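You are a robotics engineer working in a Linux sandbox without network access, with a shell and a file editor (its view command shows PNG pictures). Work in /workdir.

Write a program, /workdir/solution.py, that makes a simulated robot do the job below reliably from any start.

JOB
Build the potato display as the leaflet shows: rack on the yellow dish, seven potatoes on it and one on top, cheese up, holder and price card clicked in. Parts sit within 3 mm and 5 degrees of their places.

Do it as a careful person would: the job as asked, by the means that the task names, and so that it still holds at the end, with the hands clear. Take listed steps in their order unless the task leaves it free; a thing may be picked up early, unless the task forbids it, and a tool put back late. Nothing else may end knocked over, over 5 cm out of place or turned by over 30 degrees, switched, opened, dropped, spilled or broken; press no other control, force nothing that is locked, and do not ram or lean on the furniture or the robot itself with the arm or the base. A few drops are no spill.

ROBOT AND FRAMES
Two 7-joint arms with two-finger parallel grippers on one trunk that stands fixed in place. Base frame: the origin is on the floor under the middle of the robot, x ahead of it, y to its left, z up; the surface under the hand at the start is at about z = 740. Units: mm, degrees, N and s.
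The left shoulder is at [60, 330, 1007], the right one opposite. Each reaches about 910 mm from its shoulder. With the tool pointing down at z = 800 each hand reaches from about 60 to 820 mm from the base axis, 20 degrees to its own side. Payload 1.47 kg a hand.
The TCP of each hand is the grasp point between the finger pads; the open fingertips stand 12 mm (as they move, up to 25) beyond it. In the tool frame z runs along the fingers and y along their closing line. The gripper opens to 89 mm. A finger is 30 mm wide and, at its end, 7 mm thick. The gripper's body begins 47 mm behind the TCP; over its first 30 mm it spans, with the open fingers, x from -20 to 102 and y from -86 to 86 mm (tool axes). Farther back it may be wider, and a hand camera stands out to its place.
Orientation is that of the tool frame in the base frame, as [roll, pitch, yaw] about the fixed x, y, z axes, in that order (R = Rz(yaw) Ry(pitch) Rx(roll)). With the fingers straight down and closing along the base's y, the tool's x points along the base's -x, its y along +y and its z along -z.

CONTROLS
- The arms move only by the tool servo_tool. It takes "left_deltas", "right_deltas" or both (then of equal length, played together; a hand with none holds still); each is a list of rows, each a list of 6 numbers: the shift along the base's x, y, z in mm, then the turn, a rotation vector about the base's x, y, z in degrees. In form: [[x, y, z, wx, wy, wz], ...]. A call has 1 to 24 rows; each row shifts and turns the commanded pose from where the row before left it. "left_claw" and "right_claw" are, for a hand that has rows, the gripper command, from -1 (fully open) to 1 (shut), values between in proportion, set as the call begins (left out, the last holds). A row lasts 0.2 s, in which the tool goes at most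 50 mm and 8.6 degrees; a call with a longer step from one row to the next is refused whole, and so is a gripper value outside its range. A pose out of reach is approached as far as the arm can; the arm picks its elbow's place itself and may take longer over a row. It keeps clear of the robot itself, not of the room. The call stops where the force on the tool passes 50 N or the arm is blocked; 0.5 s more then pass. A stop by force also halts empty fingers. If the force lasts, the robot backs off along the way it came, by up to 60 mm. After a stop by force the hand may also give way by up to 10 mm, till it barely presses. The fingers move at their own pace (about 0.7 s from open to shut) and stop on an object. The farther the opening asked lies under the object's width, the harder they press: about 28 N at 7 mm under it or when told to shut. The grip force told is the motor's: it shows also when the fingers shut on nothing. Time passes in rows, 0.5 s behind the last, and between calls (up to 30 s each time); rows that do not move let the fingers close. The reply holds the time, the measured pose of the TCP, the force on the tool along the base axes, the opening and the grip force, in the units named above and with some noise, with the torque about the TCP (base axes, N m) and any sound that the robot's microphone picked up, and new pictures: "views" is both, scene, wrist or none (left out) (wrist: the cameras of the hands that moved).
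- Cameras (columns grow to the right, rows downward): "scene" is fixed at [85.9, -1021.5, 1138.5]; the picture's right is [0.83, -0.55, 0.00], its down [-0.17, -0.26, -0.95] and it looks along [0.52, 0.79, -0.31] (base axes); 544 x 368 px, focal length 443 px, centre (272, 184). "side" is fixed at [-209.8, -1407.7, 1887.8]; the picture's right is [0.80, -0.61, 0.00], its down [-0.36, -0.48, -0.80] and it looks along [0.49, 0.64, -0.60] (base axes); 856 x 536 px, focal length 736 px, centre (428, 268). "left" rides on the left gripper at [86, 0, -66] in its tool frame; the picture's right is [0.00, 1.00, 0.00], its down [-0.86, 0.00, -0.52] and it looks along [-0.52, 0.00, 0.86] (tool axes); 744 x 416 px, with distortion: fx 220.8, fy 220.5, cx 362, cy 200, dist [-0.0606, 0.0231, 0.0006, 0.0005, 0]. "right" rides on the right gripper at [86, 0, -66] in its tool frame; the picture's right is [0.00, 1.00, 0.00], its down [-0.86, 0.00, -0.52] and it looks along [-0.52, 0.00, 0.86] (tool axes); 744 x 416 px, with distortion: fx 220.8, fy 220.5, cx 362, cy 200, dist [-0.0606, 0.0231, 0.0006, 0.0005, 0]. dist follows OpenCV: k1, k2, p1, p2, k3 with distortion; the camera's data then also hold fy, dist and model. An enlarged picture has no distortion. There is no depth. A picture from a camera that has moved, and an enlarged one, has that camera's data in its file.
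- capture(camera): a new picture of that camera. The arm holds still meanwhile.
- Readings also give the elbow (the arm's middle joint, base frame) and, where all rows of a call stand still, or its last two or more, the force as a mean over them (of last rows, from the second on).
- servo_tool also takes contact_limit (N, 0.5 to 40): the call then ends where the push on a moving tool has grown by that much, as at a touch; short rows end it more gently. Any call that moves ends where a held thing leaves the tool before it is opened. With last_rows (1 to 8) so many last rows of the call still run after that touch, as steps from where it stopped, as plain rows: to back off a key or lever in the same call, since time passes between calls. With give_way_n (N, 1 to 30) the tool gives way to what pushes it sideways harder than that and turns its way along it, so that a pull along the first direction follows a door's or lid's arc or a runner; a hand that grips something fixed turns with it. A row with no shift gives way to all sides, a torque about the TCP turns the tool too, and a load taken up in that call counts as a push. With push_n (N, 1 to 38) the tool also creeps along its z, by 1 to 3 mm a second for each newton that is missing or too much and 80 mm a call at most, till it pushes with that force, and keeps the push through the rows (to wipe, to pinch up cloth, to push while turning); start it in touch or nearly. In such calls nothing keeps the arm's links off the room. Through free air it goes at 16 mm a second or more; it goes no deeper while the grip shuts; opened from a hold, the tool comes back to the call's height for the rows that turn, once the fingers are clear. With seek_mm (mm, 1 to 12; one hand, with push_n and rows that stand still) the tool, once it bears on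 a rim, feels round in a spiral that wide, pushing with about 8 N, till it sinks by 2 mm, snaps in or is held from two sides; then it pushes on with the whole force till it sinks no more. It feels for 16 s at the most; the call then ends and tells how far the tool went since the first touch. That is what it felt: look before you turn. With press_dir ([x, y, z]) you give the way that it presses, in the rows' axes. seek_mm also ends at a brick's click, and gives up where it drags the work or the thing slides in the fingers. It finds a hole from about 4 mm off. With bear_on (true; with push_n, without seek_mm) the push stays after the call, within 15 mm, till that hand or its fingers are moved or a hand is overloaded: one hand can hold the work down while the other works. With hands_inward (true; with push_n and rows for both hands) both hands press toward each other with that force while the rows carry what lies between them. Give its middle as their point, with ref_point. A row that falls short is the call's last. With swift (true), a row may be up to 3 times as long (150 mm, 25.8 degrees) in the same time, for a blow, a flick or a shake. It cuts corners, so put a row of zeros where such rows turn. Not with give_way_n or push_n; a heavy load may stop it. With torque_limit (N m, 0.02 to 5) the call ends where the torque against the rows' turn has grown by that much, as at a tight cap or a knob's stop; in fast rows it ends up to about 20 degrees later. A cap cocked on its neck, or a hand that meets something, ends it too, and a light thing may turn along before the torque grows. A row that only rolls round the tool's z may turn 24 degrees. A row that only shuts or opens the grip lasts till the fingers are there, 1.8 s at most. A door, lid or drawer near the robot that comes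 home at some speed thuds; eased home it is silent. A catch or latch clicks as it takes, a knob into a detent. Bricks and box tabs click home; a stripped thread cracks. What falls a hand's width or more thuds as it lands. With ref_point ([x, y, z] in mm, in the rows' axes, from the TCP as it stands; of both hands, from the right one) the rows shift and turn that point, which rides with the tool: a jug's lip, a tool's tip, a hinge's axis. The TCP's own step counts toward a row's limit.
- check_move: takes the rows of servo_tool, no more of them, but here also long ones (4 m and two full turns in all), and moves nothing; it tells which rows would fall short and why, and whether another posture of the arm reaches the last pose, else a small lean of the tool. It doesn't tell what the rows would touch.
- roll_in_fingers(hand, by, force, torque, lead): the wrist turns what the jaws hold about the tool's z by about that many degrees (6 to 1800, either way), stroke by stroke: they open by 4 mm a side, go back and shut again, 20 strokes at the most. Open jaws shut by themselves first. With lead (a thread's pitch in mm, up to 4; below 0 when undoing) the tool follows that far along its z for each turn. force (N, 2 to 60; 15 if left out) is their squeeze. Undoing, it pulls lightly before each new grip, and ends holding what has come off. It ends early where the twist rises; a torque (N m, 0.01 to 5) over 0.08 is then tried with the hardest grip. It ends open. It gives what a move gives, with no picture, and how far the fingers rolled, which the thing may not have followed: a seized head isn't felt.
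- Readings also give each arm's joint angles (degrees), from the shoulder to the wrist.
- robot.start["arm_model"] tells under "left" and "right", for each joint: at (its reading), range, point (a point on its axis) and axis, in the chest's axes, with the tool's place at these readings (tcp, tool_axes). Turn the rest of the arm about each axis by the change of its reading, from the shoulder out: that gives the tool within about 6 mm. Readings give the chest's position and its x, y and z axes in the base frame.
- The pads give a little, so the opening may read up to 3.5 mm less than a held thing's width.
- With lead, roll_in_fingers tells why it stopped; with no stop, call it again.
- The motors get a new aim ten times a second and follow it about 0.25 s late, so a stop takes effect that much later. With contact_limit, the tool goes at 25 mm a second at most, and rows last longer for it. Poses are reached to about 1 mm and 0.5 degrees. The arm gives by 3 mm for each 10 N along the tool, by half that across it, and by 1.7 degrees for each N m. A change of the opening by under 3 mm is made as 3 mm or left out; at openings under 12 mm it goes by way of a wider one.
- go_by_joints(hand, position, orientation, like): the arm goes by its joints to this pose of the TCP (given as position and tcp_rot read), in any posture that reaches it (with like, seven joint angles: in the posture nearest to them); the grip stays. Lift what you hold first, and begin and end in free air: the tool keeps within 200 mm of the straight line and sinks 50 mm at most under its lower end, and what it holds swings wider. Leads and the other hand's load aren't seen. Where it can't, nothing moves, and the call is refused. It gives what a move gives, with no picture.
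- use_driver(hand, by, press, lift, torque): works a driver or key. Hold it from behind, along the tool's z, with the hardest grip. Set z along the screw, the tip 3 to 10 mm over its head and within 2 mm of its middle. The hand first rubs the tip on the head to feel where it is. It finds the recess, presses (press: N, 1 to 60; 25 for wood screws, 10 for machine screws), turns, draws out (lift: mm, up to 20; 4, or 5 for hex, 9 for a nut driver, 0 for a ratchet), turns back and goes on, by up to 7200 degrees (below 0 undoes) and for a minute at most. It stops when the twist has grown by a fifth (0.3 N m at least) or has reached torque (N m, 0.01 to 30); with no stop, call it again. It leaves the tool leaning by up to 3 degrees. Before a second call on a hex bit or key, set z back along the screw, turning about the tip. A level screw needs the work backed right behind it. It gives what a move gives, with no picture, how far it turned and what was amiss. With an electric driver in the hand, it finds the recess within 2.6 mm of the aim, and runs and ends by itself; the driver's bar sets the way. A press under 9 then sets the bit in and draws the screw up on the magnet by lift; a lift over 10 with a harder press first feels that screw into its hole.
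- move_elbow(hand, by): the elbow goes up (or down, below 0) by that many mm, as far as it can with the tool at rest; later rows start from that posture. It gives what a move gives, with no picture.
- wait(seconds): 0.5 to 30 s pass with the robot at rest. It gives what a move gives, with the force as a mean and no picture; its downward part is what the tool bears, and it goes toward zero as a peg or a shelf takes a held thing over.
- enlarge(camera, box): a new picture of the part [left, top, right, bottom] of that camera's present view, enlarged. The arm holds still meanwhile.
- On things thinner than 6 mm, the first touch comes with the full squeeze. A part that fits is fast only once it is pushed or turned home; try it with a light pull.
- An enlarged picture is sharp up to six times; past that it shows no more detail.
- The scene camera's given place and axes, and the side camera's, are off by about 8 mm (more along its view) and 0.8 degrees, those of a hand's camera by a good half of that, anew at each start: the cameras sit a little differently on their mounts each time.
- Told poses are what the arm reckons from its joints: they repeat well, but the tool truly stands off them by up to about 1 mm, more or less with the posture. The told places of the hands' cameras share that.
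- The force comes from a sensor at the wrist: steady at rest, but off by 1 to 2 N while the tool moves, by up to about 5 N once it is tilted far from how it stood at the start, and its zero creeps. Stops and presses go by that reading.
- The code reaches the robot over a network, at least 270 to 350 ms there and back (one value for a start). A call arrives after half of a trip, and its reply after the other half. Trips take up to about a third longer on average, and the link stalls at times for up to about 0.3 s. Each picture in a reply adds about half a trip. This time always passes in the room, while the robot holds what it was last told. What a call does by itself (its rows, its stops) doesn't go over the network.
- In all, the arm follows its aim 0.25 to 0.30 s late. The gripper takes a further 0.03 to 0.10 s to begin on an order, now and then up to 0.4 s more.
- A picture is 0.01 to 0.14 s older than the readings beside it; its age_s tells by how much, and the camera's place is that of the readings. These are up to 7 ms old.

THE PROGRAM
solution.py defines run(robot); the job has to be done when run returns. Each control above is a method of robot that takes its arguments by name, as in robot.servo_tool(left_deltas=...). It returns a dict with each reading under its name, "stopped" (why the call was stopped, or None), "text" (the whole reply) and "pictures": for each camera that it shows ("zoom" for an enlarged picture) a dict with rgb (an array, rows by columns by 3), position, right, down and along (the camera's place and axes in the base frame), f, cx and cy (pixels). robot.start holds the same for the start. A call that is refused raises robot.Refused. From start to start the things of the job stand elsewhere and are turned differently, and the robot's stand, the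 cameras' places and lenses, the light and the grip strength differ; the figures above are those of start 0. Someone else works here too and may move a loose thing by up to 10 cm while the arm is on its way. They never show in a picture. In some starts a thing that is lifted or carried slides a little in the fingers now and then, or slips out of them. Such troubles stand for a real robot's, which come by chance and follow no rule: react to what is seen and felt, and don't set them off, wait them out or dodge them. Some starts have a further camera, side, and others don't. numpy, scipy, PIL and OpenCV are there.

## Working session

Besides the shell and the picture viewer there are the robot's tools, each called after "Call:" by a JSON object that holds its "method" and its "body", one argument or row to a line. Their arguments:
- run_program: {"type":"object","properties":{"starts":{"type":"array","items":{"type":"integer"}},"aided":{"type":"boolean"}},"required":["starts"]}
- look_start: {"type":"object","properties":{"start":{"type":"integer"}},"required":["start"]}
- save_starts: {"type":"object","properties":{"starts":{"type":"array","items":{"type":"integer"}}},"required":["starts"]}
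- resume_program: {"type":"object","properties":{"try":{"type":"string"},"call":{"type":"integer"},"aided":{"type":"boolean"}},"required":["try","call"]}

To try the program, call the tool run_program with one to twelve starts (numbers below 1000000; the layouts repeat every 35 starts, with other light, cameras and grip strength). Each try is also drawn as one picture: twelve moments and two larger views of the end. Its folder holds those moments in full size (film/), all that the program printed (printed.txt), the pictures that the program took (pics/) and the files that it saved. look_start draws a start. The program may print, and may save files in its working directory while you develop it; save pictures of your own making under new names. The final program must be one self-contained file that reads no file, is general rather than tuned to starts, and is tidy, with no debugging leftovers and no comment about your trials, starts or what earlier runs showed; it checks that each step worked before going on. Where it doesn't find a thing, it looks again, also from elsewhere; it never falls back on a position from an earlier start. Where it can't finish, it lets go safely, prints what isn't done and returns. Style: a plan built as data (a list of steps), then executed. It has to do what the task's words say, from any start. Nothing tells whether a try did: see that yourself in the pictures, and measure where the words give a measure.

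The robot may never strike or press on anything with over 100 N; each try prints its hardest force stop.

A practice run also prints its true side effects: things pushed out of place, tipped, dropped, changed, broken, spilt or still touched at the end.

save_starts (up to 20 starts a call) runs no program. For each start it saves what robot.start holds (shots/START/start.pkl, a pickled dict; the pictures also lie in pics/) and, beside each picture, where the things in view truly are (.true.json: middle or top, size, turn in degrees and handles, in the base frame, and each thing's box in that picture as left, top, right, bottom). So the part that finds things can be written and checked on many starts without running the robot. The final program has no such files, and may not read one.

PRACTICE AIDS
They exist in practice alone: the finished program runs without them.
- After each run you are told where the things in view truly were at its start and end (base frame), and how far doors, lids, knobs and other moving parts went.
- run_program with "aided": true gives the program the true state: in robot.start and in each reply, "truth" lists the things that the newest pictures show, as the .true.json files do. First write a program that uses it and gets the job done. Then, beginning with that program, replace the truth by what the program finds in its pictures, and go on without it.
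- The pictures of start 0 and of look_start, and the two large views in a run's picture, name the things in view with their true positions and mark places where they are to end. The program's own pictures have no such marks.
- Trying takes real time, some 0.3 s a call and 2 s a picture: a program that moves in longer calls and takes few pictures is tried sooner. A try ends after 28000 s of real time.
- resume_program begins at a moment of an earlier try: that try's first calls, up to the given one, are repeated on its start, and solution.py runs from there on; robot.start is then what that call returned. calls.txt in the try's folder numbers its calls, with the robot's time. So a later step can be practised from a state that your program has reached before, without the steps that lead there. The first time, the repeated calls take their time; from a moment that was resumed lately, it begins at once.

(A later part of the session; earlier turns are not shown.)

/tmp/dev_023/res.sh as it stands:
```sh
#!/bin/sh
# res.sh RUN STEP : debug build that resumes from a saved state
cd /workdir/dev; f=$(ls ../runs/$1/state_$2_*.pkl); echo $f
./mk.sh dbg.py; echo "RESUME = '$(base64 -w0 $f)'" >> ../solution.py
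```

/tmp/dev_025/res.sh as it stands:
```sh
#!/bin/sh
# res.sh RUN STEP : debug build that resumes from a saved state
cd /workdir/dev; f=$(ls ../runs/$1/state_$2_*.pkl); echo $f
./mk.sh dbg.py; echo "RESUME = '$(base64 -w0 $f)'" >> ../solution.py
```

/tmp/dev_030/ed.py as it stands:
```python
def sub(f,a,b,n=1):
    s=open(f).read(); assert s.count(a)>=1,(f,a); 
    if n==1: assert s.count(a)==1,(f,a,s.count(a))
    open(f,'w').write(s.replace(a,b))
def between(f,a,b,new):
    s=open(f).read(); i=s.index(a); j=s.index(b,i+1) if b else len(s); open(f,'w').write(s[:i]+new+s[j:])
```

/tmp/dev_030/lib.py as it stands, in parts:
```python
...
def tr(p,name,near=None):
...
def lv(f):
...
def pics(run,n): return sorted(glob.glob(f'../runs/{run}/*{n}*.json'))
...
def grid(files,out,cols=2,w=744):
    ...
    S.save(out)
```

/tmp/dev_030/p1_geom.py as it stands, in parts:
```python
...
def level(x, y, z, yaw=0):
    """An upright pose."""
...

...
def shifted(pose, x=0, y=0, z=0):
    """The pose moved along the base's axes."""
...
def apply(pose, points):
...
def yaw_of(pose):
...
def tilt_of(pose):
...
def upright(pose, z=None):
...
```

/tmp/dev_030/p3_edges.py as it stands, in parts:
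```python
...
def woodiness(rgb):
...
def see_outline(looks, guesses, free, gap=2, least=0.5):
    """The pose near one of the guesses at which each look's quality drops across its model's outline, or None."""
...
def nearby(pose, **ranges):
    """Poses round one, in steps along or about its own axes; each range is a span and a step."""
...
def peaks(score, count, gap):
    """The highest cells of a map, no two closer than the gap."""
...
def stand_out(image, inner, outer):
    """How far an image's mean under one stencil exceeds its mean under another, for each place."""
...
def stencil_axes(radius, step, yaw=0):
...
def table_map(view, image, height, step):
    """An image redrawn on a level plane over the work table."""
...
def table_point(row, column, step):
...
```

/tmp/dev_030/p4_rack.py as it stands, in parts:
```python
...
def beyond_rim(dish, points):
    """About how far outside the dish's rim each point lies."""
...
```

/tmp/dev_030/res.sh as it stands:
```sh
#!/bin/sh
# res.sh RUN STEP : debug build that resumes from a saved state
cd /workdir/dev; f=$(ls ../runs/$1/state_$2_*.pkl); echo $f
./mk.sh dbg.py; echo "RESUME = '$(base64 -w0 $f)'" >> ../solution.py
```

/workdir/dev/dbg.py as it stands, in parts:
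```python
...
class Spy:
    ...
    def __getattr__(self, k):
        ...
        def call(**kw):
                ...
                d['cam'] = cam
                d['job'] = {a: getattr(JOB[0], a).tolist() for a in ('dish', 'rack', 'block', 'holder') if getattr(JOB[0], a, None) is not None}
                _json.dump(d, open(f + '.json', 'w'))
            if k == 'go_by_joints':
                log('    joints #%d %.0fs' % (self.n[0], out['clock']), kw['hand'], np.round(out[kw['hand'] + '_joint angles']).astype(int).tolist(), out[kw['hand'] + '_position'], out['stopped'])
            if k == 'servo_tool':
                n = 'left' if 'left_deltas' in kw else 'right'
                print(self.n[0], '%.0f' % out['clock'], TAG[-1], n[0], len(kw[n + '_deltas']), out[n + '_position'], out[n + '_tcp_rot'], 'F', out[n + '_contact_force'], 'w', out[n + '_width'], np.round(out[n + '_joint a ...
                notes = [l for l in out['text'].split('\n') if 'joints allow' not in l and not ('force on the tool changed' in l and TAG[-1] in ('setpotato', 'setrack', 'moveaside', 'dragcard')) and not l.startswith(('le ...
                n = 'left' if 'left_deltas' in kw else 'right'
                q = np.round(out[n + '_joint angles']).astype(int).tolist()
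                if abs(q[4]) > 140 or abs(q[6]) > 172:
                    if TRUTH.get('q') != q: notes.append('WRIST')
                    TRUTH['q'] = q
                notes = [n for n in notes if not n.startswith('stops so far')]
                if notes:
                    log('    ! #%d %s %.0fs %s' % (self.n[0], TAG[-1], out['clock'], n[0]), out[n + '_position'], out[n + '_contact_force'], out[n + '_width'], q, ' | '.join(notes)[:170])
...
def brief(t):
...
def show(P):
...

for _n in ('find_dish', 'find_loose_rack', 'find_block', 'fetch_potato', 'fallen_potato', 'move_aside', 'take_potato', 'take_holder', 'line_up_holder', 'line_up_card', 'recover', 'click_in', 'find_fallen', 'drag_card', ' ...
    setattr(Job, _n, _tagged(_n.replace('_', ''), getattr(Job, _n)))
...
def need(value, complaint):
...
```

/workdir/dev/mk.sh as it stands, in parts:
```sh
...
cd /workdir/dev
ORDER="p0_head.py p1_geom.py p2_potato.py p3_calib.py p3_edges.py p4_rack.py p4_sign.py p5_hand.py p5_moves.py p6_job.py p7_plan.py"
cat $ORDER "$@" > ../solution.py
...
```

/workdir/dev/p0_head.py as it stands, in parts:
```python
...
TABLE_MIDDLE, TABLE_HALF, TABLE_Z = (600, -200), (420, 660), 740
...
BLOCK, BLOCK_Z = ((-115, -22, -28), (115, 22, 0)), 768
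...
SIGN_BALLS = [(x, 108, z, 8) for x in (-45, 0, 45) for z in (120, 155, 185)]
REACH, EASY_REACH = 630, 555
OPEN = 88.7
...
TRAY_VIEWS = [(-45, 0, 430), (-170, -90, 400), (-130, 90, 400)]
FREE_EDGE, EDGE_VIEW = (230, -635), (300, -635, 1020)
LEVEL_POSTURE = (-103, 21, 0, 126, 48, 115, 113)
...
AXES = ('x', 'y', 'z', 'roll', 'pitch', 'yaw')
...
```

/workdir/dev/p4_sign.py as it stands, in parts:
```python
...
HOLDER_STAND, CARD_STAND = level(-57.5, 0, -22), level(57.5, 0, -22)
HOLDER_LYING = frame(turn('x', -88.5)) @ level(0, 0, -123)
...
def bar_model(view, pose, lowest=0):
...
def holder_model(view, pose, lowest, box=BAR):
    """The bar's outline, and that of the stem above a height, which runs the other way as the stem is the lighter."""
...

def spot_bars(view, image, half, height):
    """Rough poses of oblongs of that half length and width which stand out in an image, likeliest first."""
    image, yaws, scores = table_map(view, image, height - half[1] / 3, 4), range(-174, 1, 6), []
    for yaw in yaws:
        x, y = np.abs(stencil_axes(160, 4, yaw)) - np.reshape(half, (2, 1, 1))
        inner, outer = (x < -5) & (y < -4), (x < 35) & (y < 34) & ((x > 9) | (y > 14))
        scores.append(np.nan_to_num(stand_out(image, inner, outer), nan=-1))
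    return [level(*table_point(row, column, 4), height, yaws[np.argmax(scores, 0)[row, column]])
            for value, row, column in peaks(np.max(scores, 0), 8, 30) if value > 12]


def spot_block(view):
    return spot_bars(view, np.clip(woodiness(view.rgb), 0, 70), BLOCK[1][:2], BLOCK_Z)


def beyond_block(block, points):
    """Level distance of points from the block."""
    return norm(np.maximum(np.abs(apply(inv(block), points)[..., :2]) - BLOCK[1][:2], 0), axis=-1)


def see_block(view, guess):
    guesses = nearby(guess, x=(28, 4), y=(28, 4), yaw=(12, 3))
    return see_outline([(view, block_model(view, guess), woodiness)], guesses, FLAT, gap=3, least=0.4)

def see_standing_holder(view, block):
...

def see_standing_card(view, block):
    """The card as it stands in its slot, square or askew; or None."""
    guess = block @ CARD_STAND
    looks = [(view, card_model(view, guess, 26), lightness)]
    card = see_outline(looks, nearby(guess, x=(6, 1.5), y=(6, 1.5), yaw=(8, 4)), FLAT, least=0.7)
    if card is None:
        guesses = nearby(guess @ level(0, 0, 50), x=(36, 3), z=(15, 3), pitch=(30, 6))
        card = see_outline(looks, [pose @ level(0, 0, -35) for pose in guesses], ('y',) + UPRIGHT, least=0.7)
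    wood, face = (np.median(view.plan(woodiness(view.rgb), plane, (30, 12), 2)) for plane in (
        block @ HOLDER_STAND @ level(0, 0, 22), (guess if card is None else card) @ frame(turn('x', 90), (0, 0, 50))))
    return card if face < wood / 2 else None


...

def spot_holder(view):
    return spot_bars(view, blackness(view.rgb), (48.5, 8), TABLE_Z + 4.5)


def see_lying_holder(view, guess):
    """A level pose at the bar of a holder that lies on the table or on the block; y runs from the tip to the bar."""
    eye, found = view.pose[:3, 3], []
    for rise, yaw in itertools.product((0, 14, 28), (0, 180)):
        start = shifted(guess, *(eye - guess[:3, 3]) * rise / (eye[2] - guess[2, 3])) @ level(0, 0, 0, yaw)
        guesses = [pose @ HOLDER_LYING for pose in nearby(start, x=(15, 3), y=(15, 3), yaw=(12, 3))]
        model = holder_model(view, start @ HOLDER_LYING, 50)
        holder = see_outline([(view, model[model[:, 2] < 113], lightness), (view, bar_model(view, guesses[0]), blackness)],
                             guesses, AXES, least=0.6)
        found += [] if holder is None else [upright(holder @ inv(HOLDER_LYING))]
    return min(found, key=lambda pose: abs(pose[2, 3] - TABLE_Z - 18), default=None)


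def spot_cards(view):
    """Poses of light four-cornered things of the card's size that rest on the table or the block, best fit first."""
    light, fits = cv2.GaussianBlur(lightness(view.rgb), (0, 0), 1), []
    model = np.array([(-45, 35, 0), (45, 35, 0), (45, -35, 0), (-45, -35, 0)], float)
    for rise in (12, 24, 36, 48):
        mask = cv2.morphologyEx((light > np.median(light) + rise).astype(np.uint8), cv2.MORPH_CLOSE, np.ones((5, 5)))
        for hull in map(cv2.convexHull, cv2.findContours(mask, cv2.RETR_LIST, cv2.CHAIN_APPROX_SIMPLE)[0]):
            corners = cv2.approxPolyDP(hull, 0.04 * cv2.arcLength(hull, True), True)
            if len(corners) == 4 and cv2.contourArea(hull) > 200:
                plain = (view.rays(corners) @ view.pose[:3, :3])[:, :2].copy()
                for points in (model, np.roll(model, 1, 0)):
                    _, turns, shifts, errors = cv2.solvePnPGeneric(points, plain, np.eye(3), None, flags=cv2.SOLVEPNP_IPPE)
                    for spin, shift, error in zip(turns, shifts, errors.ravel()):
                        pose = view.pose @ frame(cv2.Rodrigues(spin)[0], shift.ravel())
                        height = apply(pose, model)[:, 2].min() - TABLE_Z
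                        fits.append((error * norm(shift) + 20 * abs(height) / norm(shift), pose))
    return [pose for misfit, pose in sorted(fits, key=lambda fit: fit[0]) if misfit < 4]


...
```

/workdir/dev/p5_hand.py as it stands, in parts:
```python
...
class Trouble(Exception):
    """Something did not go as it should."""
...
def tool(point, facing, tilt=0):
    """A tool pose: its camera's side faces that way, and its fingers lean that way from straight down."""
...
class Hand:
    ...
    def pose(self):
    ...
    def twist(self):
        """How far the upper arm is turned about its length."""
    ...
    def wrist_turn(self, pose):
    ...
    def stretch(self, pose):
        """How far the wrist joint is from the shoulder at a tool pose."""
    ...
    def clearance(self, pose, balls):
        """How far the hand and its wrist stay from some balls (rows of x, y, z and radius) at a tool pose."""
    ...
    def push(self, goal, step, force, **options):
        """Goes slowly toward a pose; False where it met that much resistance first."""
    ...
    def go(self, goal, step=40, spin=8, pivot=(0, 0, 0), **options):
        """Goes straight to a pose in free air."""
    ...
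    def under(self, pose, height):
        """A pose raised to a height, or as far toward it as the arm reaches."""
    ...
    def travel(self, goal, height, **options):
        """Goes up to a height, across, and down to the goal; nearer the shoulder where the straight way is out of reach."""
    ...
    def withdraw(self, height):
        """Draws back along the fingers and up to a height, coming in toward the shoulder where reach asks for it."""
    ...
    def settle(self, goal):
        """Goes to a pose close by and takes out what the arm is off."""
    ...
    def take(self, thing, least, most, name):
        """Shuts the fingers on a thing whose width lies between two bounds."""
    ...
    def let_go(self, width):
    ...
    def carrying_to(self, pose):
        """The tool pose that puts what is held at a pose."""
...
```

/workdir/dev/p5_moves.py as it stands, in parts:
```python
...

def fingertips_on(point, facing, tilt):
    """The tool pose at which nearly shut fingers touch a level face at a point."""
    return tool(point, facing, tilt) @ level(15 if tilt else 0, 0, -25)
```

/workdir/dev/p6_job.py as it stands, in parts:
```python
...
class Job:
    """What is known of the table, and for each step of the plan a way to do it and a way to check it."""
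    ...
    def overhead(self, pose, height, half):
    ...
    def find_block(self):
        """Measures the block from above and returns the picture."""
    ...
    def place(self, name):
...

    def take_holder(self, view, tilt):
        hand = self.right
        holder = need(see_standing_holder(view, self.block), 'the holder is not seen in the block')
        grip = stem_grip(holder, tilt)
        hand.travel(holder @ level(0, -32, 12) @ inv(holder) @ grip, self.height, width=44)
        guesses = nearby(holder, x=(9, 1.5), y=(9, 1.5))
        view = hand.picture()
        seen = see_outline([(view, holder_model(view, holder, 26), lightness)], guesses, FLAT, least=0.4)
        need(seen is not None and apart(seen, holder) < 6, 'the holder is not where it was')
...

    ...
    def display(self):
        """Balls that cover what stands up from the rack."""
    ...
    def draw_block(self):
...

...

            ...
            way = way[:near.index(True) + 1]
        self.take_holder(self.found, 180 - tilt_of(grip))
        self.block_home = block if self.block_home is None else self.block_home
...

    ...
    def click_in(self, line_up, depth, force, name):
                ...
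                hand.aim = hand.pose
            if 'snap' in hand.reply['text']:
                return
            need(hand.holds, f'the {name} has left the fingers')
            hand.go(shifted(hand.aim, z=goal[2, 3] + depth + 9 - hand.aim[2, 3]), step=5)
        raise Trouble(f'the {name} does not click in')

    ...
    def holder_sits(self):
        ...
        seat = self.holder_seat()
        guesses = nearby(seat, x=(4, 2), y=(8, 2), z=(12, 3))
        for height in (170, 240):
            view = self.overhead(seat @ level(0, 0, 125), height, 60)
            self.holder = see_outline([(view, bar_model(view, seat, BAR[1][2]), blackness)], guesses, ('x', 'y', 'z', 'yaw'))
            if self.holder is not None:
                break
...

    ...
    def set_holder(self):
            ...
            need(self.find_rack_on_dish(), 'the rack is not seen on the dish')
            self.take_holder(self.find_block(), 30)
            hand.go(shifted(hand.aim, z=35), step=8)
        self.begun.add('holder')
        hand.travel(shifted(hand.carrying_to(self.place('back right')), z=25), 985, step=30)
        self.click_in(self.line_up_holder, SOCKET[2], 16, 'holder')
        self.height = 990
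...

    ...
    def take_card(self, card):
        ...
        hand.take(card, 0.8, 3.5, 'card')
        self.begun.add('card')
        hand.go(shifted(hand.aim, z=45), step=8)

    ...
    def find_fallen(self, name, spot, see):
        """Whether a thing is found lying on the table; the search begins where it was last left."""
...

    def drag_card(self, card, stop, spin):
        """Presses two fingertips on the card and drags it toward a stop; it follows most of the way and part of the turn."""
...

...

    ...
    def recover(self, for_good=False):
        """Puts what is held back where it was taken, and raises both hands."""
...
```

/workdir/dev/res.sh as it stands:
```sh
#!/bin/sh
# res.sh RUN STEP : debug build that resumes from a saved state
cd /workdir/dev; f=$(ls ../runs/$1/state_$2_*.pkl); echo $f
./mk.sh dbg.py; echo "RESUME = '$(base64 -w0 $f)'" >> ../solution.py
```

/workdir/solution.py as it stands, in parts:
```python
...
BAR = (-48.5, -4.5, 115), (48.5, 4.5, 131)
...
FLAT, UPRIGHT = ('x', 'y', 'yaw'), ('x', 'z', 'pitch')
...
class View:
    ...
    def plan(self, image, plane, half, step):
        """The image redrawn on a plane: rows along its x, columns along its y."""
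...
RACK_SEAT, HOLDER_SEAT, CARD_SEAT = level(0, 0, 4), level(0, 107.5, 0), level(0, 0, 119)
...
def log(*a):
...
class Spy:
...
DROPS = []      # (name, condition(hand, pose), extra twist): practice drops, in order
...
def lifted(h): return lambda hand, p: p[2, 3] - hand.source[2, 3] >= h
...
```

View /tmp/g.png

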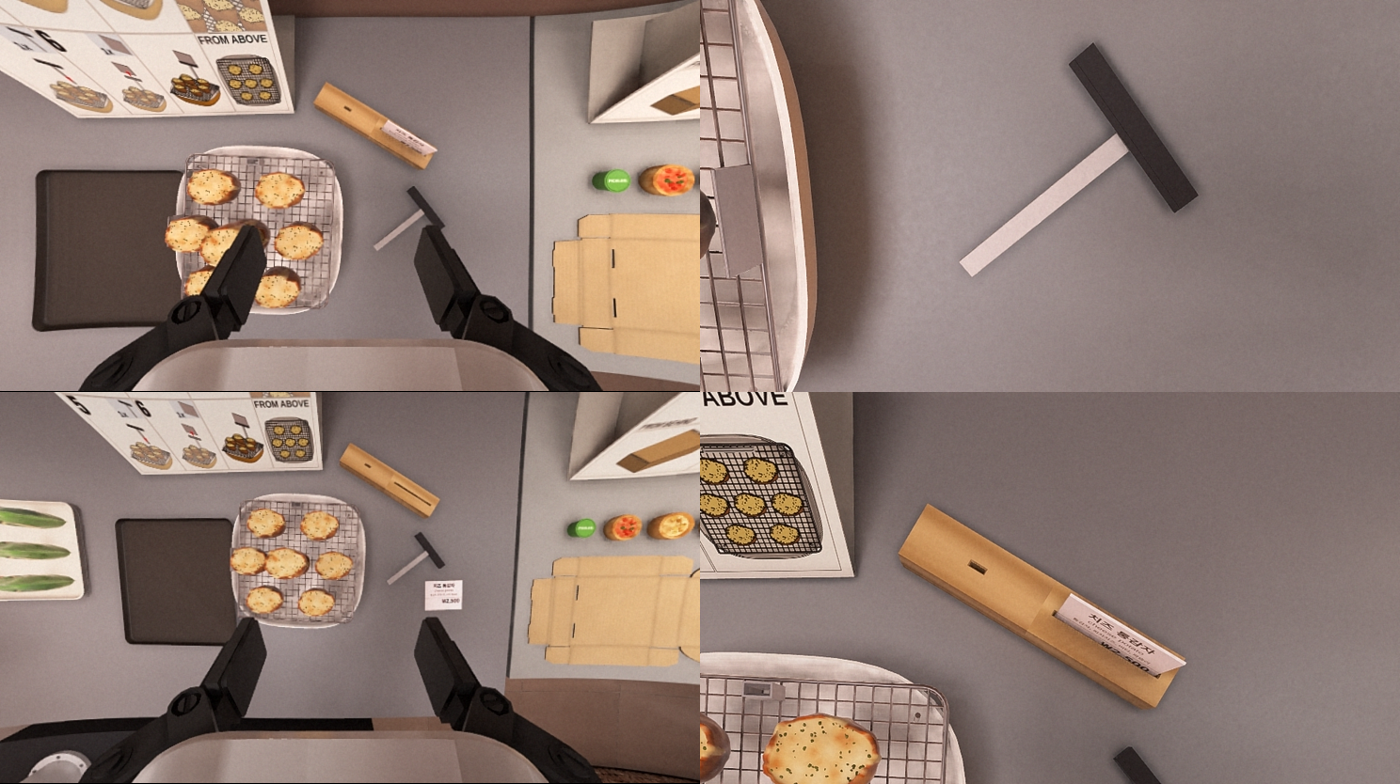

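```bash
cd /workdir/dev; cat > /tmp/e.py <<'EOF'
from ed import *
between('p4_sign.py', "def spot_bars(", "def beyond_block(", '''def spot_block(view):
    """Rough poses of wooden oblongs of the block's size, likeliest first."""
    wood, yaws, scores = table_map(view, np.clip(woodiness(view.rgb), 0, 70), BLOCK_Z - 7, 4), range(-174, 1, 6), []
    for yaw in yaws:
        x, y = np.abs(stencil_axes(160, 4, yaw)) - np.reshape(BLOCK[1][:2], (2, 1, 1))
        inner, outer = (x < -5) & (y < -4), (x < 35) & (y < 34) & ((x > 9) | (y > 14))
        scores.append(np.nan_to_num(stand_out(wood, inner, outer), nan=-1))
    return [level(*table_point(row, column, 4), BLOCK_Z, yaws[np.argmax(scores, 0)[row, column]])
            for value, row, column in peaks(np.max(scores, 0), 8, 30) if value > 12]


''')
between('p4_sign.py', "def spot_holder(", "def spot_cards(", '''def spot_holder(view):
    """Rough poses of black oblongs of the size of the holder's bar."""
    light = table_map(view, view.rgb.max(-1), TABLE_Z + 5, 2).T
    contours = cv2.findContours((light < 0.5 * np.nanmedian(light)).astype(np.uint8), cv2.RETR_LIST, cv2.CHAIN_APPROX_SIMPLE)[0]
    return [level(*table_point(*middle, 2), TABLE_Z + 5, angle + 90 * np.argmax(size))
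            for middle, size, angle in map(cv2.minAreaRect, contours) if 38 < max(size) < 60 and 3 < min(size) < 16]


def see_lying_holder(view, guess, block):
    """The pose of the bar of a fallen holder: z leaves its upper face, and y runs from the tip to the bar."""
    eye, near = view.pose[:3, 3], beyond_block(block, guess[:3, 3]) < 140
    for rise, slope, yaw in itertools.product((0, 14, 28)[:1 + 2 * near], (0, -14, 14, -28)[:1 + 3 * near], (0, 180)):
        start = shifted(guess, *(eye - guess[:3, 3]) * rise / (eye[2] - guess[2, 3])) @ twist((0, 0, 0, 0, 0, yaw))
        lying = twist((0, 0, 0, slope, 0, 0)) @ HOLDER_LYING
        edges = holder_model(view, start @ lying, 40)
        looks = [(view, edges[edges[:, 2] < 113], lightness), (view, bar_model(view, start @ lying), blackness)]
        guesses = [pose @ lying for pose in nearby(start, x=(12, 3), y=(12, 3), yaw=(12, 3))]
        holder = see_outline(looks, guesses, AXES, least=0.82)
        if holder is not None:
            return holder @ inv(HOLDER_LYING)
    return None


''')
sub('p5_moves.py', '''def fingertips_on(point, facing, tilt):
    """The tool pose at which nearly shut fingers touch a level face at a point."""
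    return tool(point, facing, tilt) @ level(15 if tilt else 0, 0, -25)
''', '''def fingertips_on(point, facing, tilt):
    """The tool pose at which nearly shut fingers touch a level face at a point."""
    return tool(point, facing, tilt) @ level(15 * np.sign(tilt), 0, -25)


def neck_grip(lying):
    """The grip on a lying holder's stem, just under the bar, from which it can be set in."""
    return upright(lying, TABLE_Z) @ fingertips_on((0, -18, 0), 90, -30)


def lying_grips(lying):
    """Grips on a lying holder's stem or bar that serve to carry it elsewhere, the more upright first."""
    holds = [((0, y, 0), facing) for y in (-30, -55) for facing in (90, -90)]
    holds += [((x, 0, 0), facing) for x in (-30, 30) for facing in (0, 180)]
    return [fingertips_on((*apply(lying, point)[:2], TABLE_Z), yaw_of(lying) + facing, tilt)
            for tilt in (0, 20, 35, 50) for point, facing in holds]
''')
sub('p0_head.py', "REACH, EASY_REACH", "BLOCK_BALLS = [(x, 0, -22, 25) for x in range(-100, 101, 25)] + [(x, 0, 33, 18) for x in (28, 58, 88)]\nREACH, EASY_REACH")
sub('p0_head.py', "FREE_EDGE, EDGE_VIEW", "OPEN_GROUND = [(420, -590), (380, -540), (470, -620), (370, -630)]\nFREE_EDGE, EDGE_VIEW")
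sub('p6_job.py', '''    def take_holder(self, view, tilt):
        hand = self.right
        holder = need(see_standing_holder(view, self.block), 'the holder is not seen in the block')
''', '''    def take_holder(self, holder, tilt):
        hand = self.right
''')
sub('p6_job.py', "self.take_holder(self.found, 180 - tilt_of(grip))", "self.take_holder(need(see_standing_holder(self.found, block), 'the holder is not seen in the block'), 180 - tilt_of(grip))")
sub('p6_job.py', '''            self.take_holder(self.find_block(), 30)
            hand.go(shifted(hand.aim, z=35), step=8)
        self.begun.add('holder')
        hand.travel(shifted(hand.carrying_to(self.place('back right')), z=25), 985, step=30)
''', '''            standing = see_standing_holder(self.find_block(), self.block)
            if standing is None:
                self.pick_up_holder()
            else:
                self.take_holder(standing, 30)
            self.begun.add('holder')
            hand.go(shifted(hand.aim, z=35), step=8)
        over = hand.carrying_to(self.place('back right'))
        hand.travel(shifted(over, z=25), over[2, 3] + 44, step=30)
''')
sub('p6_job.py', '''    def drag_card(self''', '''    def room_on_table(self, pose):
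        """How much room the right hand has with its fingertips down on the table; below zero where it cannot go."""
        hand, fingers = self.right, apply(pose, list(itertools.product((-15, 15), (-24, 0, 24), (25, 10))))
        block = np.c_[apply(self.block, np.array(BLOCK_BALLS)[:, :3]), np.array(BLOCK_BALLS)[:, 3]]
        return min(beyond_block(self.block, fingers).min(), hand.clearance(pose, np.r_[self.display(), block]),
                   REACH + 8 - hand.stretch(shifted(pose, z=20)), 160 - hand.wrist_turn(pose))

    def take_lying_holder(self, grip):
        """Lowers the open fingers astride the holder till they touch, and shuts them just above that."""
        hand = self.right
        hand.travel(hand.under(grip, grip[2, 3] + 40), self.height, width=32)
        hand.settle(hand.aim)
        need(not hand.push(shifted(grip, z=-6), 3, 3), 'the fingers do not find the table')
        hand.settle(shifted(hand.pose, z=0.8))
        hand.take(self.fallen['holder'] @ HOLDER_LYING, 8, 18, 'holder')

    def pick_up_holder(self):
        """Takes a fallen holder by its neck; one that cannot be taken so is first laid where it can."""
        def room_at(lying):
            parts = apply(lying, [(-49, 0, 0), (49, 0, 0), (0, -123, 0)])
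            return min(self.room_on_table(neck_grip(lying)), self.room_on_table(hand.carrying_to(lying @ HOLDER_LYING)),
                       beyond_block(self.block, parts).min() - 10, beyond_rim(self.dish, parts).min() - 10, 20)

        hand = self.right
        for _ in range(4):
            need(self.find_fallen('holder', spot_holder, see_lying_holder), 'the holder is not to be seen')
            lying = self.fallen['holder']
            if tilt_of(lying) < 5 and lying[2, 3] < TABLE_Z + 12 and self.room_on_table(neck_grip(lying)) > 5:
                self.take_lying_holder(neck_grip(lying))
                hand.source = self.block @ HOLDER_STAND
                return
            grip = max(lying_grips(lying), key=lambda grip: min(self.room_on_table(grip), 8))
            need(self.room_on_table(grip) > -10, 'the holder has fallen out of reach')
            self.take_lying_holder(grip)
            goal = max((level(x, y, TABLE_Z + 5, yaw) for x, y in OPEN_GROUND for yaw in range(-195, -44, 15)), key=room_at)
            hand.travel(shifted(hand.carrying_to(goal @ HOLDER_LYING), z=30), 900, step=25)
            hand.push(shifted(hand.aim, z=-35), 3, 3)
            self.fallen['holder'] = goal
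            hand.let_go(32)
            hand.withdraw(self.height)
        raise Trouble('the holder does not come to lie where it can be taken')

    def drag_card(self''')
sub('dbg.py', "'pinch_card', 'take_card'):", "'pinch_card', 'take_card', 'take_lying_holder', 'pick_up_holder'):")
sub('dbg.py', "'moveaside', 'dragcard')", "'moveaside', 'dragcard', 'takelyingholder')")
EOF
./py /tmp/e.py; cat > /tmp/a.py <<'EOF'
from lib import *
import lib
for n in ('004_','005_','006_'):
    p,v=lv(pics('028_start53',n)[0]); S=spot_holder(v); print(n,brief(tr(p,'card holder')),[show(x) for x in S])
p,v=lv(pics('028_start53','005_')[0])
for g in spot_holder(v):
  for yaw in (0,180):
    t=time.time(); print(show(see_lying_holder(v,g@level(3,2,0,yaw),np.array(p['job']['block']))),time.time()-t)
# empty slot rejected?
n=0
for f in sorted(glob.glob('../runs/02[35]_*/*findblock_rz.json')):
    p,v=lv(f); t=tr(p,'card holder'); b=tr(p,'slotted block')
    if 'block' not in p['job']: continue
    B=see_block(v,np.array(p['job']['block']))
    if B is None: continue
    H=see_standing_holder(v,B); there=t is not None and t['centre'][2]<830
    n+=1
    if (H is not None)!=there: print(f,show(H),brief(t))
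print(n)
EOF
./py /tmp/a.py
```

```text
004_ ([587.0, -542.0, 743.0], -142.0, 89) []
005_ ([587.0, -542.0, 743.0], -142.0, 89) ['(622.3 -587.1 745.0 yaw 38.2 tilt 0.0)']
006_ ([587.0, -542.0, 743.0], -142.0, 89) ['(622.0 -586.7 745.0 yaw 38.2 tilt 0.0)']
(622.4 -587.0 743.2 yaw -141.8 tilt 1.9) 0.22353482246398926
(622.4 -587.0 743.2 yaw -141.8 tilt 1.9) 0.11362671852111816
52
```

```bash
cd /workdir/dev; ./res.sh 018_start53 20; cat >> ../solution.py <<'EOF'
EXTRA = dict(clutter=[], missed=[], rack_trim=np.zeros(2), fallen={}); SHIFT = 1; KEEP = 2
DROPS += [('holder', lifted(70), [0, 0, 0, 8, 0, 0])]
EOF
```

```text
../runs/018_start53/state_20_call519.pkl
2162 ../solution.py
```

Call:
{"method": "resume_program", "body": {
  "try": "018_start53",
  "call": 519,
  "aided": true
}}

```text
start 53: the program ran to its end; ended at 1038 s after 180 calls; force stops 0; side effects: none; picture: runs/034_start53/film.png
truly, at the start (base frame, mm): square yellow dish middle [597.0, -293.0, 776.0], turned 177.0 degrees; potato rack middle [592.0, -632.0, 765.0], turned 46.0 degrees; cheese potato middle [452.0, -73.0, 764.0], turned -178.0 degrees; cheese potato middle [453.0, 13.0, 764.0], turned 175.0 degrees; cheese potato middle [452.0, 96.0, 764.0], turned 0.0 degrees; cheese potato middle [550.0, -74.0, 764.0], turned 179.0 degrees; cheese potato middle [549.0, 8.0, 764.0], turned -5.0 degrees; cheese potato middle [552.0, 98.0, 764.0], turned -176.0 degrees; cheese potato middle [646.0, -79.0, 764.0], turned 3.0 degrees; cheese potato middle [649.0, 10.0, 764.0], turned 177.0 degrees; card holder middle [839.0, -455.0, 811.0], turned -104.0 degrees; cheese potato price card middle [813.0, -567.0, 781.0], turned -104.0 degrees; dark baking tray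 middle [550.0, 10.0, 746.0], turned -91.0 degrees; uncapped kale pouch middle [557.0, 300.0, 806.0], turned -87.0 degrees; uncapped kale pouch middle [627.0, 300.0, 806.0], turned -92.0 degrees; uncapped kale pouch middle [697.0, 300.0, 806.0], turned -89.0 degrees
truly, at the end (base frame, mm): square yellow dish middle [597.0, -293.0, 776.0], turned 177.0 degrees; potato rack middle [597.0, -292.0, 820.0], turned -94.0 degrees; cheese potato middle [662.0, -344.0, 835.0], turned -93.0 degrees; cheese potato middle [595.0, -291.0, 874.0], turned -94.0 degrees; cheese potato middle [595.0, -291.0, 835.0], turned -93.0 degrees; cheese potato middle [668.0, -248.0, 835.0], turned -94.0 degrees; cheese potato middle [591.0, -368.0, 835.0], turned -94.0 degrees; cheese potato middle [522.0, -335.0, 835.0], turned -93.0 degrees; cheese potato middle [601.0, -214.0, 835.0], turned -94.0 degrees; cheese potato middle [528.0, -240.0, 835.0], turned -93.0 degrees; card holder middle [704.0, -299.0, 881.0], turned 86.0 degrees; cheese potato price card middle [704.0, -299.0, 969.0], turned -94.0 degrees; slotted block middle [774.0, -488.0, 754.0], turned -122.0 degrees; dark baking tray middle [550.0, 10.0, 746.0], turned -91.0 degrees; leaflet middle [902.0, -130.0, 873.0], turned -90.0 degrees
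truly, parts that move: pizza box inner wall turns from 90 (shut) to 0 (open) degrees: 0 at the start, 0 to 0 on the way, 0 at the end; pizza box wall top turns from 90 (shut) to 0 (open) degrees: -0 at the start, -0 to -0 on the way, -0 at the end; pizza box right front ear turns from 90 (shut) to 0 (open) degrees: -0 at the start, -0 to -0 on the way, -0 at the end
holder clicked in: the right hand was stopped
The potato display is built.
```

```bash
cd /workdir; grep -v "see_outline\|see_dish\|see_rack" runs/034_start53/log.txt | cut -c1-200 | head -70
```

```text
ACT holder clicked in #0 0s R [-12, 0, 2, 119, 9, 32, -17] [111, -339, 1300]
    002_findblock_rz see_block (774.8 -487.9 768.0 yaw -121.5 tilt 0.0) 0.90 T(774 -489 754 yaw -121 tilt 0)
  DROP holder (803.1 -438.0 828.0 yaw -120.5 tilt 8.1)
    ! #17 setholder 784s r [785.8, -427.9, 942.8] [0.3, -1.9, 0.3] 36.8 [5, 34, -13, 90, -22, 24, 45] heard: thud
  TROUBLE #18 ['x', 'setholder'] the right hand was stopped
    OFF holdersits [2.1, 5.4, 1.4, 0.0, 0.0, -0.0] False
ACT holder clicked in #33 804s R [-2, 14, 6, 92, -2, 64, 4] [183, -329, 1278]
    007_findblock_rz see_block (774.8 -487.8 768.0 yaw -121.5 tilt 0.0) 0.92 T(775 -489 754 yaw -121 tilt 0)
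    009_findfallen_rz see_lying_holder None 0.35 T(924 -543 743 yaw -128 tilt 89)
    010_findfallen_rz see_lying_holder (878.7 -507.1 742.7 yaw 52.2 tilt 1.3) 1.00 T(924 -543 743 yaw -128 tilt 89)
    ! #68 pickupholder 864s r [422.9, -571.2, 769.3] [2.9, -3.0, 3.4] 12.0 [-116, 86, 77, 110, -39, 74, -96] stopped in row 12 (right hand): the force on the tool changed by as much as was asked; the 
    joints #73 879s right [-14, -25, 0, 125, 2, 71, -15] [441.2, -418.4, 1080.7] None
    011_findfallen_rz see_lying_holder (417.3 -590.3 743.4 yaw 165.2 tilt 0.6) 0.89 T(433 -535 743 yaw -15 tilt 89)
    ! #95 setholder 918s r [636.3, -343.5, 1003.5] [0.5, -5.9, 0.2] 12.0 [-16, 3, 11, 118, -148, -2, 146] WRIST
    ! #96 setholder 919s r [637.4, -340.7, 985.6] [1.1, -4.2, 1.5] 12.0 [-17, 4, 13, 119, -153, 1, 152] WRIST
    ! #97 lineupholder 920s r [643.7, -341.6, 978.4] [1.2, -4.4, 1.6] 12.0 [-18, 6, 14, 118, -155, 2, 153] WRIST
    in hand holder [-0.2, -2.1, -0.5, -0.7, -0.0, -0.4]
    ! #103 lineupholder 927s r [677.9, -295.9, 949.5] [1.2, -4.2, 1.3] 12.0 [-11, 14, 12, 115, -141, 9, 141] WRIST
    ! #105 lineupholder 929s r [678.6, -296.6, 949.8] [1.3, -4.1, 1.4] 12.0 [-12, 14, 14, 115, -144, 9, 144] WRIST
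    ! #106 lineupholder 930s r [678.5, -296.9, 949.9] [1.4, -4.4, 1.1] 12.0 [-12, 14, 13, 115, -144, 9, 144] WRIST
    ! #107 lineupholder 931s r [678.6, -297.1, 949.9] [1.4, -3.9, 1.2] 12.0 [-12, 14, 13, 114, -143, 8, 142] WRIST
    ! #108 lineupholder 932s r [678.0, -297.5, 949.5] [1.1, -4.2, 1.3] 12.0 [-12, 14, 13, 115, -143, 8, 142] WRIST
    ! #111 clickin 940s r [678.6, -297.2, 920.4] [2.0, -4.1, 7.4] 12.0 [-14, 16, 16, 116, -150, 14, 149] heard: snap | WRIST
    ! #113 setholder 944s r [650.2, -296.1, 929.7] [1.3, -4.2, 2.0] 36.0 [-15, 11, 17, 122, -151, 13, 151] WRIST
    OFF holdersits [0.1, -0.3, 0.8, 0.0, 0.0, -0.1] True
DONE holder clicked in #121 954s
ACT price card clicked in #121 954s R [-5, 14, 10, 92, -4, 64, 6] [182, -332, 1279]
    017_findblock_rz see_block (774.6 -487.9 768.0 yaw -121.5 tilt 0.0) 0.91 T(775 -489 754 yaw -121 tilt 0)
    in hand card [-0.1, 0.0, -0.2, 0.0, -0.3, -0.0]
    in hand card [0.3, 0.0, 0.1, -0.0, 0.0, 0.0]
    in hand card [0.1, 0.0, 0.0, 0.0, -0.1, -0.0]
    in hand card [-0.1, -0.0, -0.1, -0.0, 0.0, 0.0]
    ! #175 clickin 1031s r [703.3, -299.0, 1007.3] [2.1, -3.5, 11.8] 2.0 [-26, 41, 17, 68, 44, 84, -108] heard: snap
    OFF cardsits [0.2, 0.0, -0.2, 0.0, 0.2, 0.0] True
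DONE price card clicked in #180 1038s
real 141 s
```

```bash
cd /workdir; grep "see_outline" runs/034_start53/log.txt | grep holdersits | cut -c1-200; ls runs/034_start53/*.png | head -20; cd dev; ./py -c "
from lib import *
grid([pics('034_start53',n)[0].replace('json','png') for n in ('005_','006_','009_','010_','011_','016_')],'/tmp/g.png',2,600)"
```

```text
    005_holdersits_rz see_outline (708.9 -300.9 815.7 yaw -93.5 tilt 0.0) 0.93 
    016_holdersits_rz see_outline (703.3 -298.3 815.5 yaw -93.6 tilt 0.0) 1.00 
runs/034_start53/001_finddish_rz.png
runs/034_start53/002_findblock_rz.png
runs/034_start53/003_takeholder_rw.png
runs/034_start53/004_finddish_rz.png
runs/034_start53/005_holdersits_rz.png
runs/034_start53/006_finddish_rz.png
runs/034_start53/007_findblock_rz.png
runs/034_start53/008_findfallen_rw.png
runs/034_start53/009_findfallen_rz.png
runs/034_start53/010_findfallen_rz.png
runs/034_start53/011_findfallen_rz.png
runs/034_start53/012_lineupholder_rw.png
runs/034_start53/013_lineupholder_rz.png
runs/034_start53/014_lineupholder_rw.png
runs/034_start53/015_finddish_rz.png
runs/034_start53/016_holdersits_rz.png
runs/034_start53/017_findblock_rz.png
runs/034_start53/018_takecard_rw.png
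runs/034_start53/019_lineupcard_lz.png
runs/034_start53/020_lineupcard_lz.png
```

View /tmp/g.png

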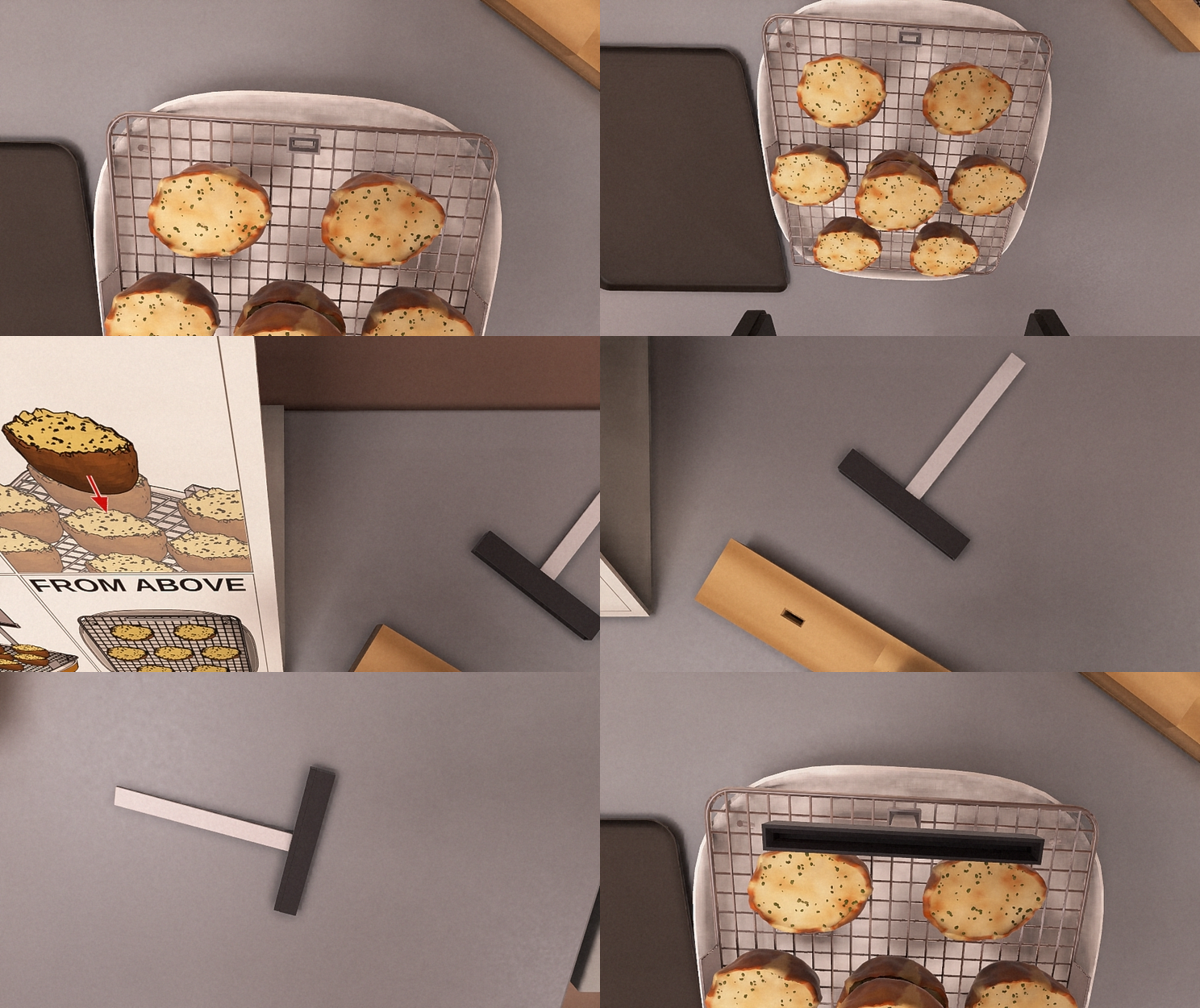

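```bash
cd /workdir/dev; cat > /tmp/e.py <<'EOF'
from ed import *
sub('p4_sign.py', '''def see_standing_card(''', '''def see_set_holder(view, seat):
    """The holder near its seat, going by the black top of its bar; or None."""
    looks, light = [(view, bar_model(view, seat, BAR[1][2]), blackness)], view.rgb.max(-1)
    holder = see_outline(looks, nearby(seat, x=(4, 2), y=(8, 2), z=(12, 3)), FLAT + ('z',))
    top = view.plan(light, (seat if holder is None else holder) @ level(0, 0, BAR[1][2]), (40, 2), 1)
    return holder if np.median(top) < 0.6 * np.median(light) else None


def see_standing_card(''')
sub('p6_job.py', '''        guesses = nearby(seat, x=(4, 2), y=(8, 2), z=(12, 3))
        for height in (170, 240):
            view = self.overhead(seat @ level(0, 0, 125), height, 60)
            self.holder = see_outline([(view, bar_model(view, seat, BAR[1][2]), blackness)], guesses, ('x', 'y', 'z', 'yaw'))
''', '''        for height in (170, 240):
            self.holder = see_set_holder(self.overhead(seat @ level(0, 0, 125), height, 60), seat)
''')
sub('p6_job.py', "            self.begun.add('holder')\n", "")
sub('p6_job.py', "        self.begun.add('card')\n", "")
sub('p6_job.py', '''            if 'snap' in hand.reply['text']:
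                return
''', '''            if 'snap' in hand.reply['text']:
                self.begun.add(name)
                return
''')
EOF
./py /tmp/e.py; cat > /tmp/a.py <<'EOF'
from lib import *
for f in sorted(glob.glob('../runs/0[123]*_*/*holdersits_rz.json')):
    p,v=lv(f)
    if 'job' not in p or 'rack' not in p['job']: continue
    seat=upright(np.array(p['job']['rack']))@HOLDER_SEAT; H=see_set_holder(v,seat); light=v.rgb.max(-1)
    print(f[8:22],H is not None,'%.2f'%(np.median(v.plan(light,(seat if H is None else H)@level(0,0,131),(40,2),1))/np.median(light)),end=' | ')
EOF
./py /tmp/a.py; cat > /tmp/hloop.py <<'EOF'
EXTRA = dict(clutter=[], missed=[], rack_trim=np.zeros(2), fallen={}); SHIFT = 1
def run(robot):
    Job.__init__ = _restored
    job = Job(Spy(robot)); h = job.right; g = np.random.default_rng(SEED)
    try:
        job.take_holder(see_standing_holder(job.find_block(), job.block), 30)
        for k in range(8):
            h.go(shifted(h.aim, z=35), step=8)
            at = job.block @ HOLDER_STAND @ twist([*g.uniform(-6, 6, 2), g.uniform(30, 110), *g.uniform(-5, 5, 3)])
            h.travel(h.carrying_to(at), 1000)
            h.let_go(50); log('== DROP', k, show(at)); h.withdraw(job.height); job.fallen.clear()
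            for attempt in range(3):
                try:
                    standing = see_standing_holder(job.find_block(), job.block)
                    if standing is None: job.pick_up_holder()
                    else: job.take_holder(standing, 30)
                    break
                except Trouble: job.recover()
            else: break
    except Exception: log(_tb.format_exc())
EOF
./res.sh 023_start70 20; (echo "SEED = 1"; cat /tmp/hloop.py) >> ../solution.py
```

```text
012_start0/127 True 0.15 | 012_start0/131 True 0.16 | 012_start0/135 True 0.16 | 012_start0/139 True 0.16 | 012_start0/143 True 0.16 | 012_start0/147 True 0.15 | 013_start0/116 True 0.16 | 016_start2/030 False nan | 016_start2/034 False nan | 016_start2/038 False nan | 016_start2/042 False nan | 016_start2/046 False nan | 016_start2/050 False nan | 017_start1/125 True 0.21 | 017_start10/12 True 0.20 | 017_start12/14 True 0.12 | 017_start14/13 True 0.19 | 017_start4/119 True 0.13 | 017_start5/117 True 0.22 | 017_start6/157 True 0.16 | 017_start7/139 True 0.21 | 018_start37/12 True 0.20 | 018_start38/12 True 0.22 | 018_start40/13 True 0.20 | 018_start42/12 True 0.19 | 018_start44/12 True 0.21 | 018_start50/13 True 0.21 | 018_start52/13 True 0.16 | 018_start53/11 True 0.14 | 022_start53/09 True 0.16 | 023_start70/12 True 0.17 | 023_start73/13 True 0.21 | 023_start81/13 True 0.24 | 023_start83/14 True 0.21 | 023_start86/12 True 0.12 | 023_start89/11 True 0.19 | 034_start53/00 False 0.97 | 034_start53/01 True 0.14 | ../runs/023_start70/state_20_call626.pkl
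2167 ../solution.py
```

Call:
{"method": "resume_program", "body": {
  "try": "023_start70",
  "call": 626,
  "aided": true
}}

```text
start 70: the program ran to its end; ended at 1224 s after 198 calls; force stops 0; side effects: none; picture: runs/035_start70/film.png
truly, at the start (base frame, mm): square yellow dish middle [575.0, -186.0, 776.0], turned -93.0 degrees; potato rack middle [471.0, -529.0, 765.0], turned -11.0 degrees; cheese potato middle [476.0, 61.0, 764.0], turned -179.0 degrees; cheese potato middle [479.0, 146.0, 764.0], turned 174.0 degrees; cheese potato middle [480.0, 229.0, 764.0], turned -1.0 degrees; cheese potato middle [574.0, 57.0, 764.0], turned 178.0 degrees; cheese potato middle [575.0, 140.0, 764.0], turned -6.0 degrees; cheese potato middle [580.0, 229.0, 764.0], turned -177.0 degrees; cheese potato middle [670.0, 50.0, 764.0], turned 2.0 degrees; cheese potato middle [675.0, 139.0, 764.0], turned 176.0 degrees; card holder middle [769.0, -467.0, 811.0], turned -55.0 degrees; cheese potato price card middle [836.0, -561.0, 781.0], turned -55.0 degrees; dark baking tray middle [576.0, 141.0, 746.0], turned -92.0 degrees; uncapped kale pouch middle [557.0, 400.0, 806.0], turned -87.0 degrees; uncapped kale pouch middle [627.0, 400.0, 806.0], turned -92.0 degrees; uncapped kale pouch middle [697.0, 400.0, 806.0], turned -89.0 degrees
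truly, at the end (base frame, mm): square yellow dish middle [575.0, -186.0, 776.0], turned -93.0 degrees; potato rack middle [575.0, -186.0, 820.0], turned -93.0 degrees; cheese potato middle [641.0, -236.0, 835.0], turned -93.0 degrees; cheese potato middle [645.0, -141.0, 835.0], turned -93.0 degrees; cheese potato middle [577.0, -108.0, 835.0], turned -93.0 degrees; cheese potato middle [570.0, -262.0, 835.0], turned -93.0 degrees; cheese potato middle [573.0, -186.0, 835.0], turned -93.0 degrees; cheese potato middle [506.0, -133.0, 835.0], turned -93.0 degrees; cheese potato middle [500.0, -230.0, 835.0], turned -93.0 degrees; cheese potato middle [574.0, -185.0, 874.0], turned -94.0 degrees; card holder middle [819.0, -484.0, 743.0], turned 172.0 degrees; cheese potato price card middle [648.0, -593.0, 781.0], turned -103.0 degrees; slotted block middle [662.0, -537.0, 754.0], turned -103.0 degrees; uncapped kale pouch middle [557.0, 400.0, 806.0], turned -87.0 degrees; uncapped carrot pouch middle [557.0, 520.0, 806.0], turned -93.0 degrees; pickle tub middle [672.0, -840.0, 750.0], turned -90.0 degrees
truly, parts that move: pizza box inner wall turns from 90 (shut) to 0 (open) degrees: 0 at the start, 0 to 0 on the way, 0 at the end; pizza box wall top turns from 90 (shut) to 0 (open) degrees: -0 at the start, -0 to -0 on the way, -0 at the end; pizza box right front ear turns from 90 (shut) to 0 (open) degrees: -0 at the start, -0 to -0 on the way, -0 at the end; pizza box front wall turns from 90 (shut) to 0 (open) degrees: -0 at the start, -0 to -0 on the way, -0 at the end
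```

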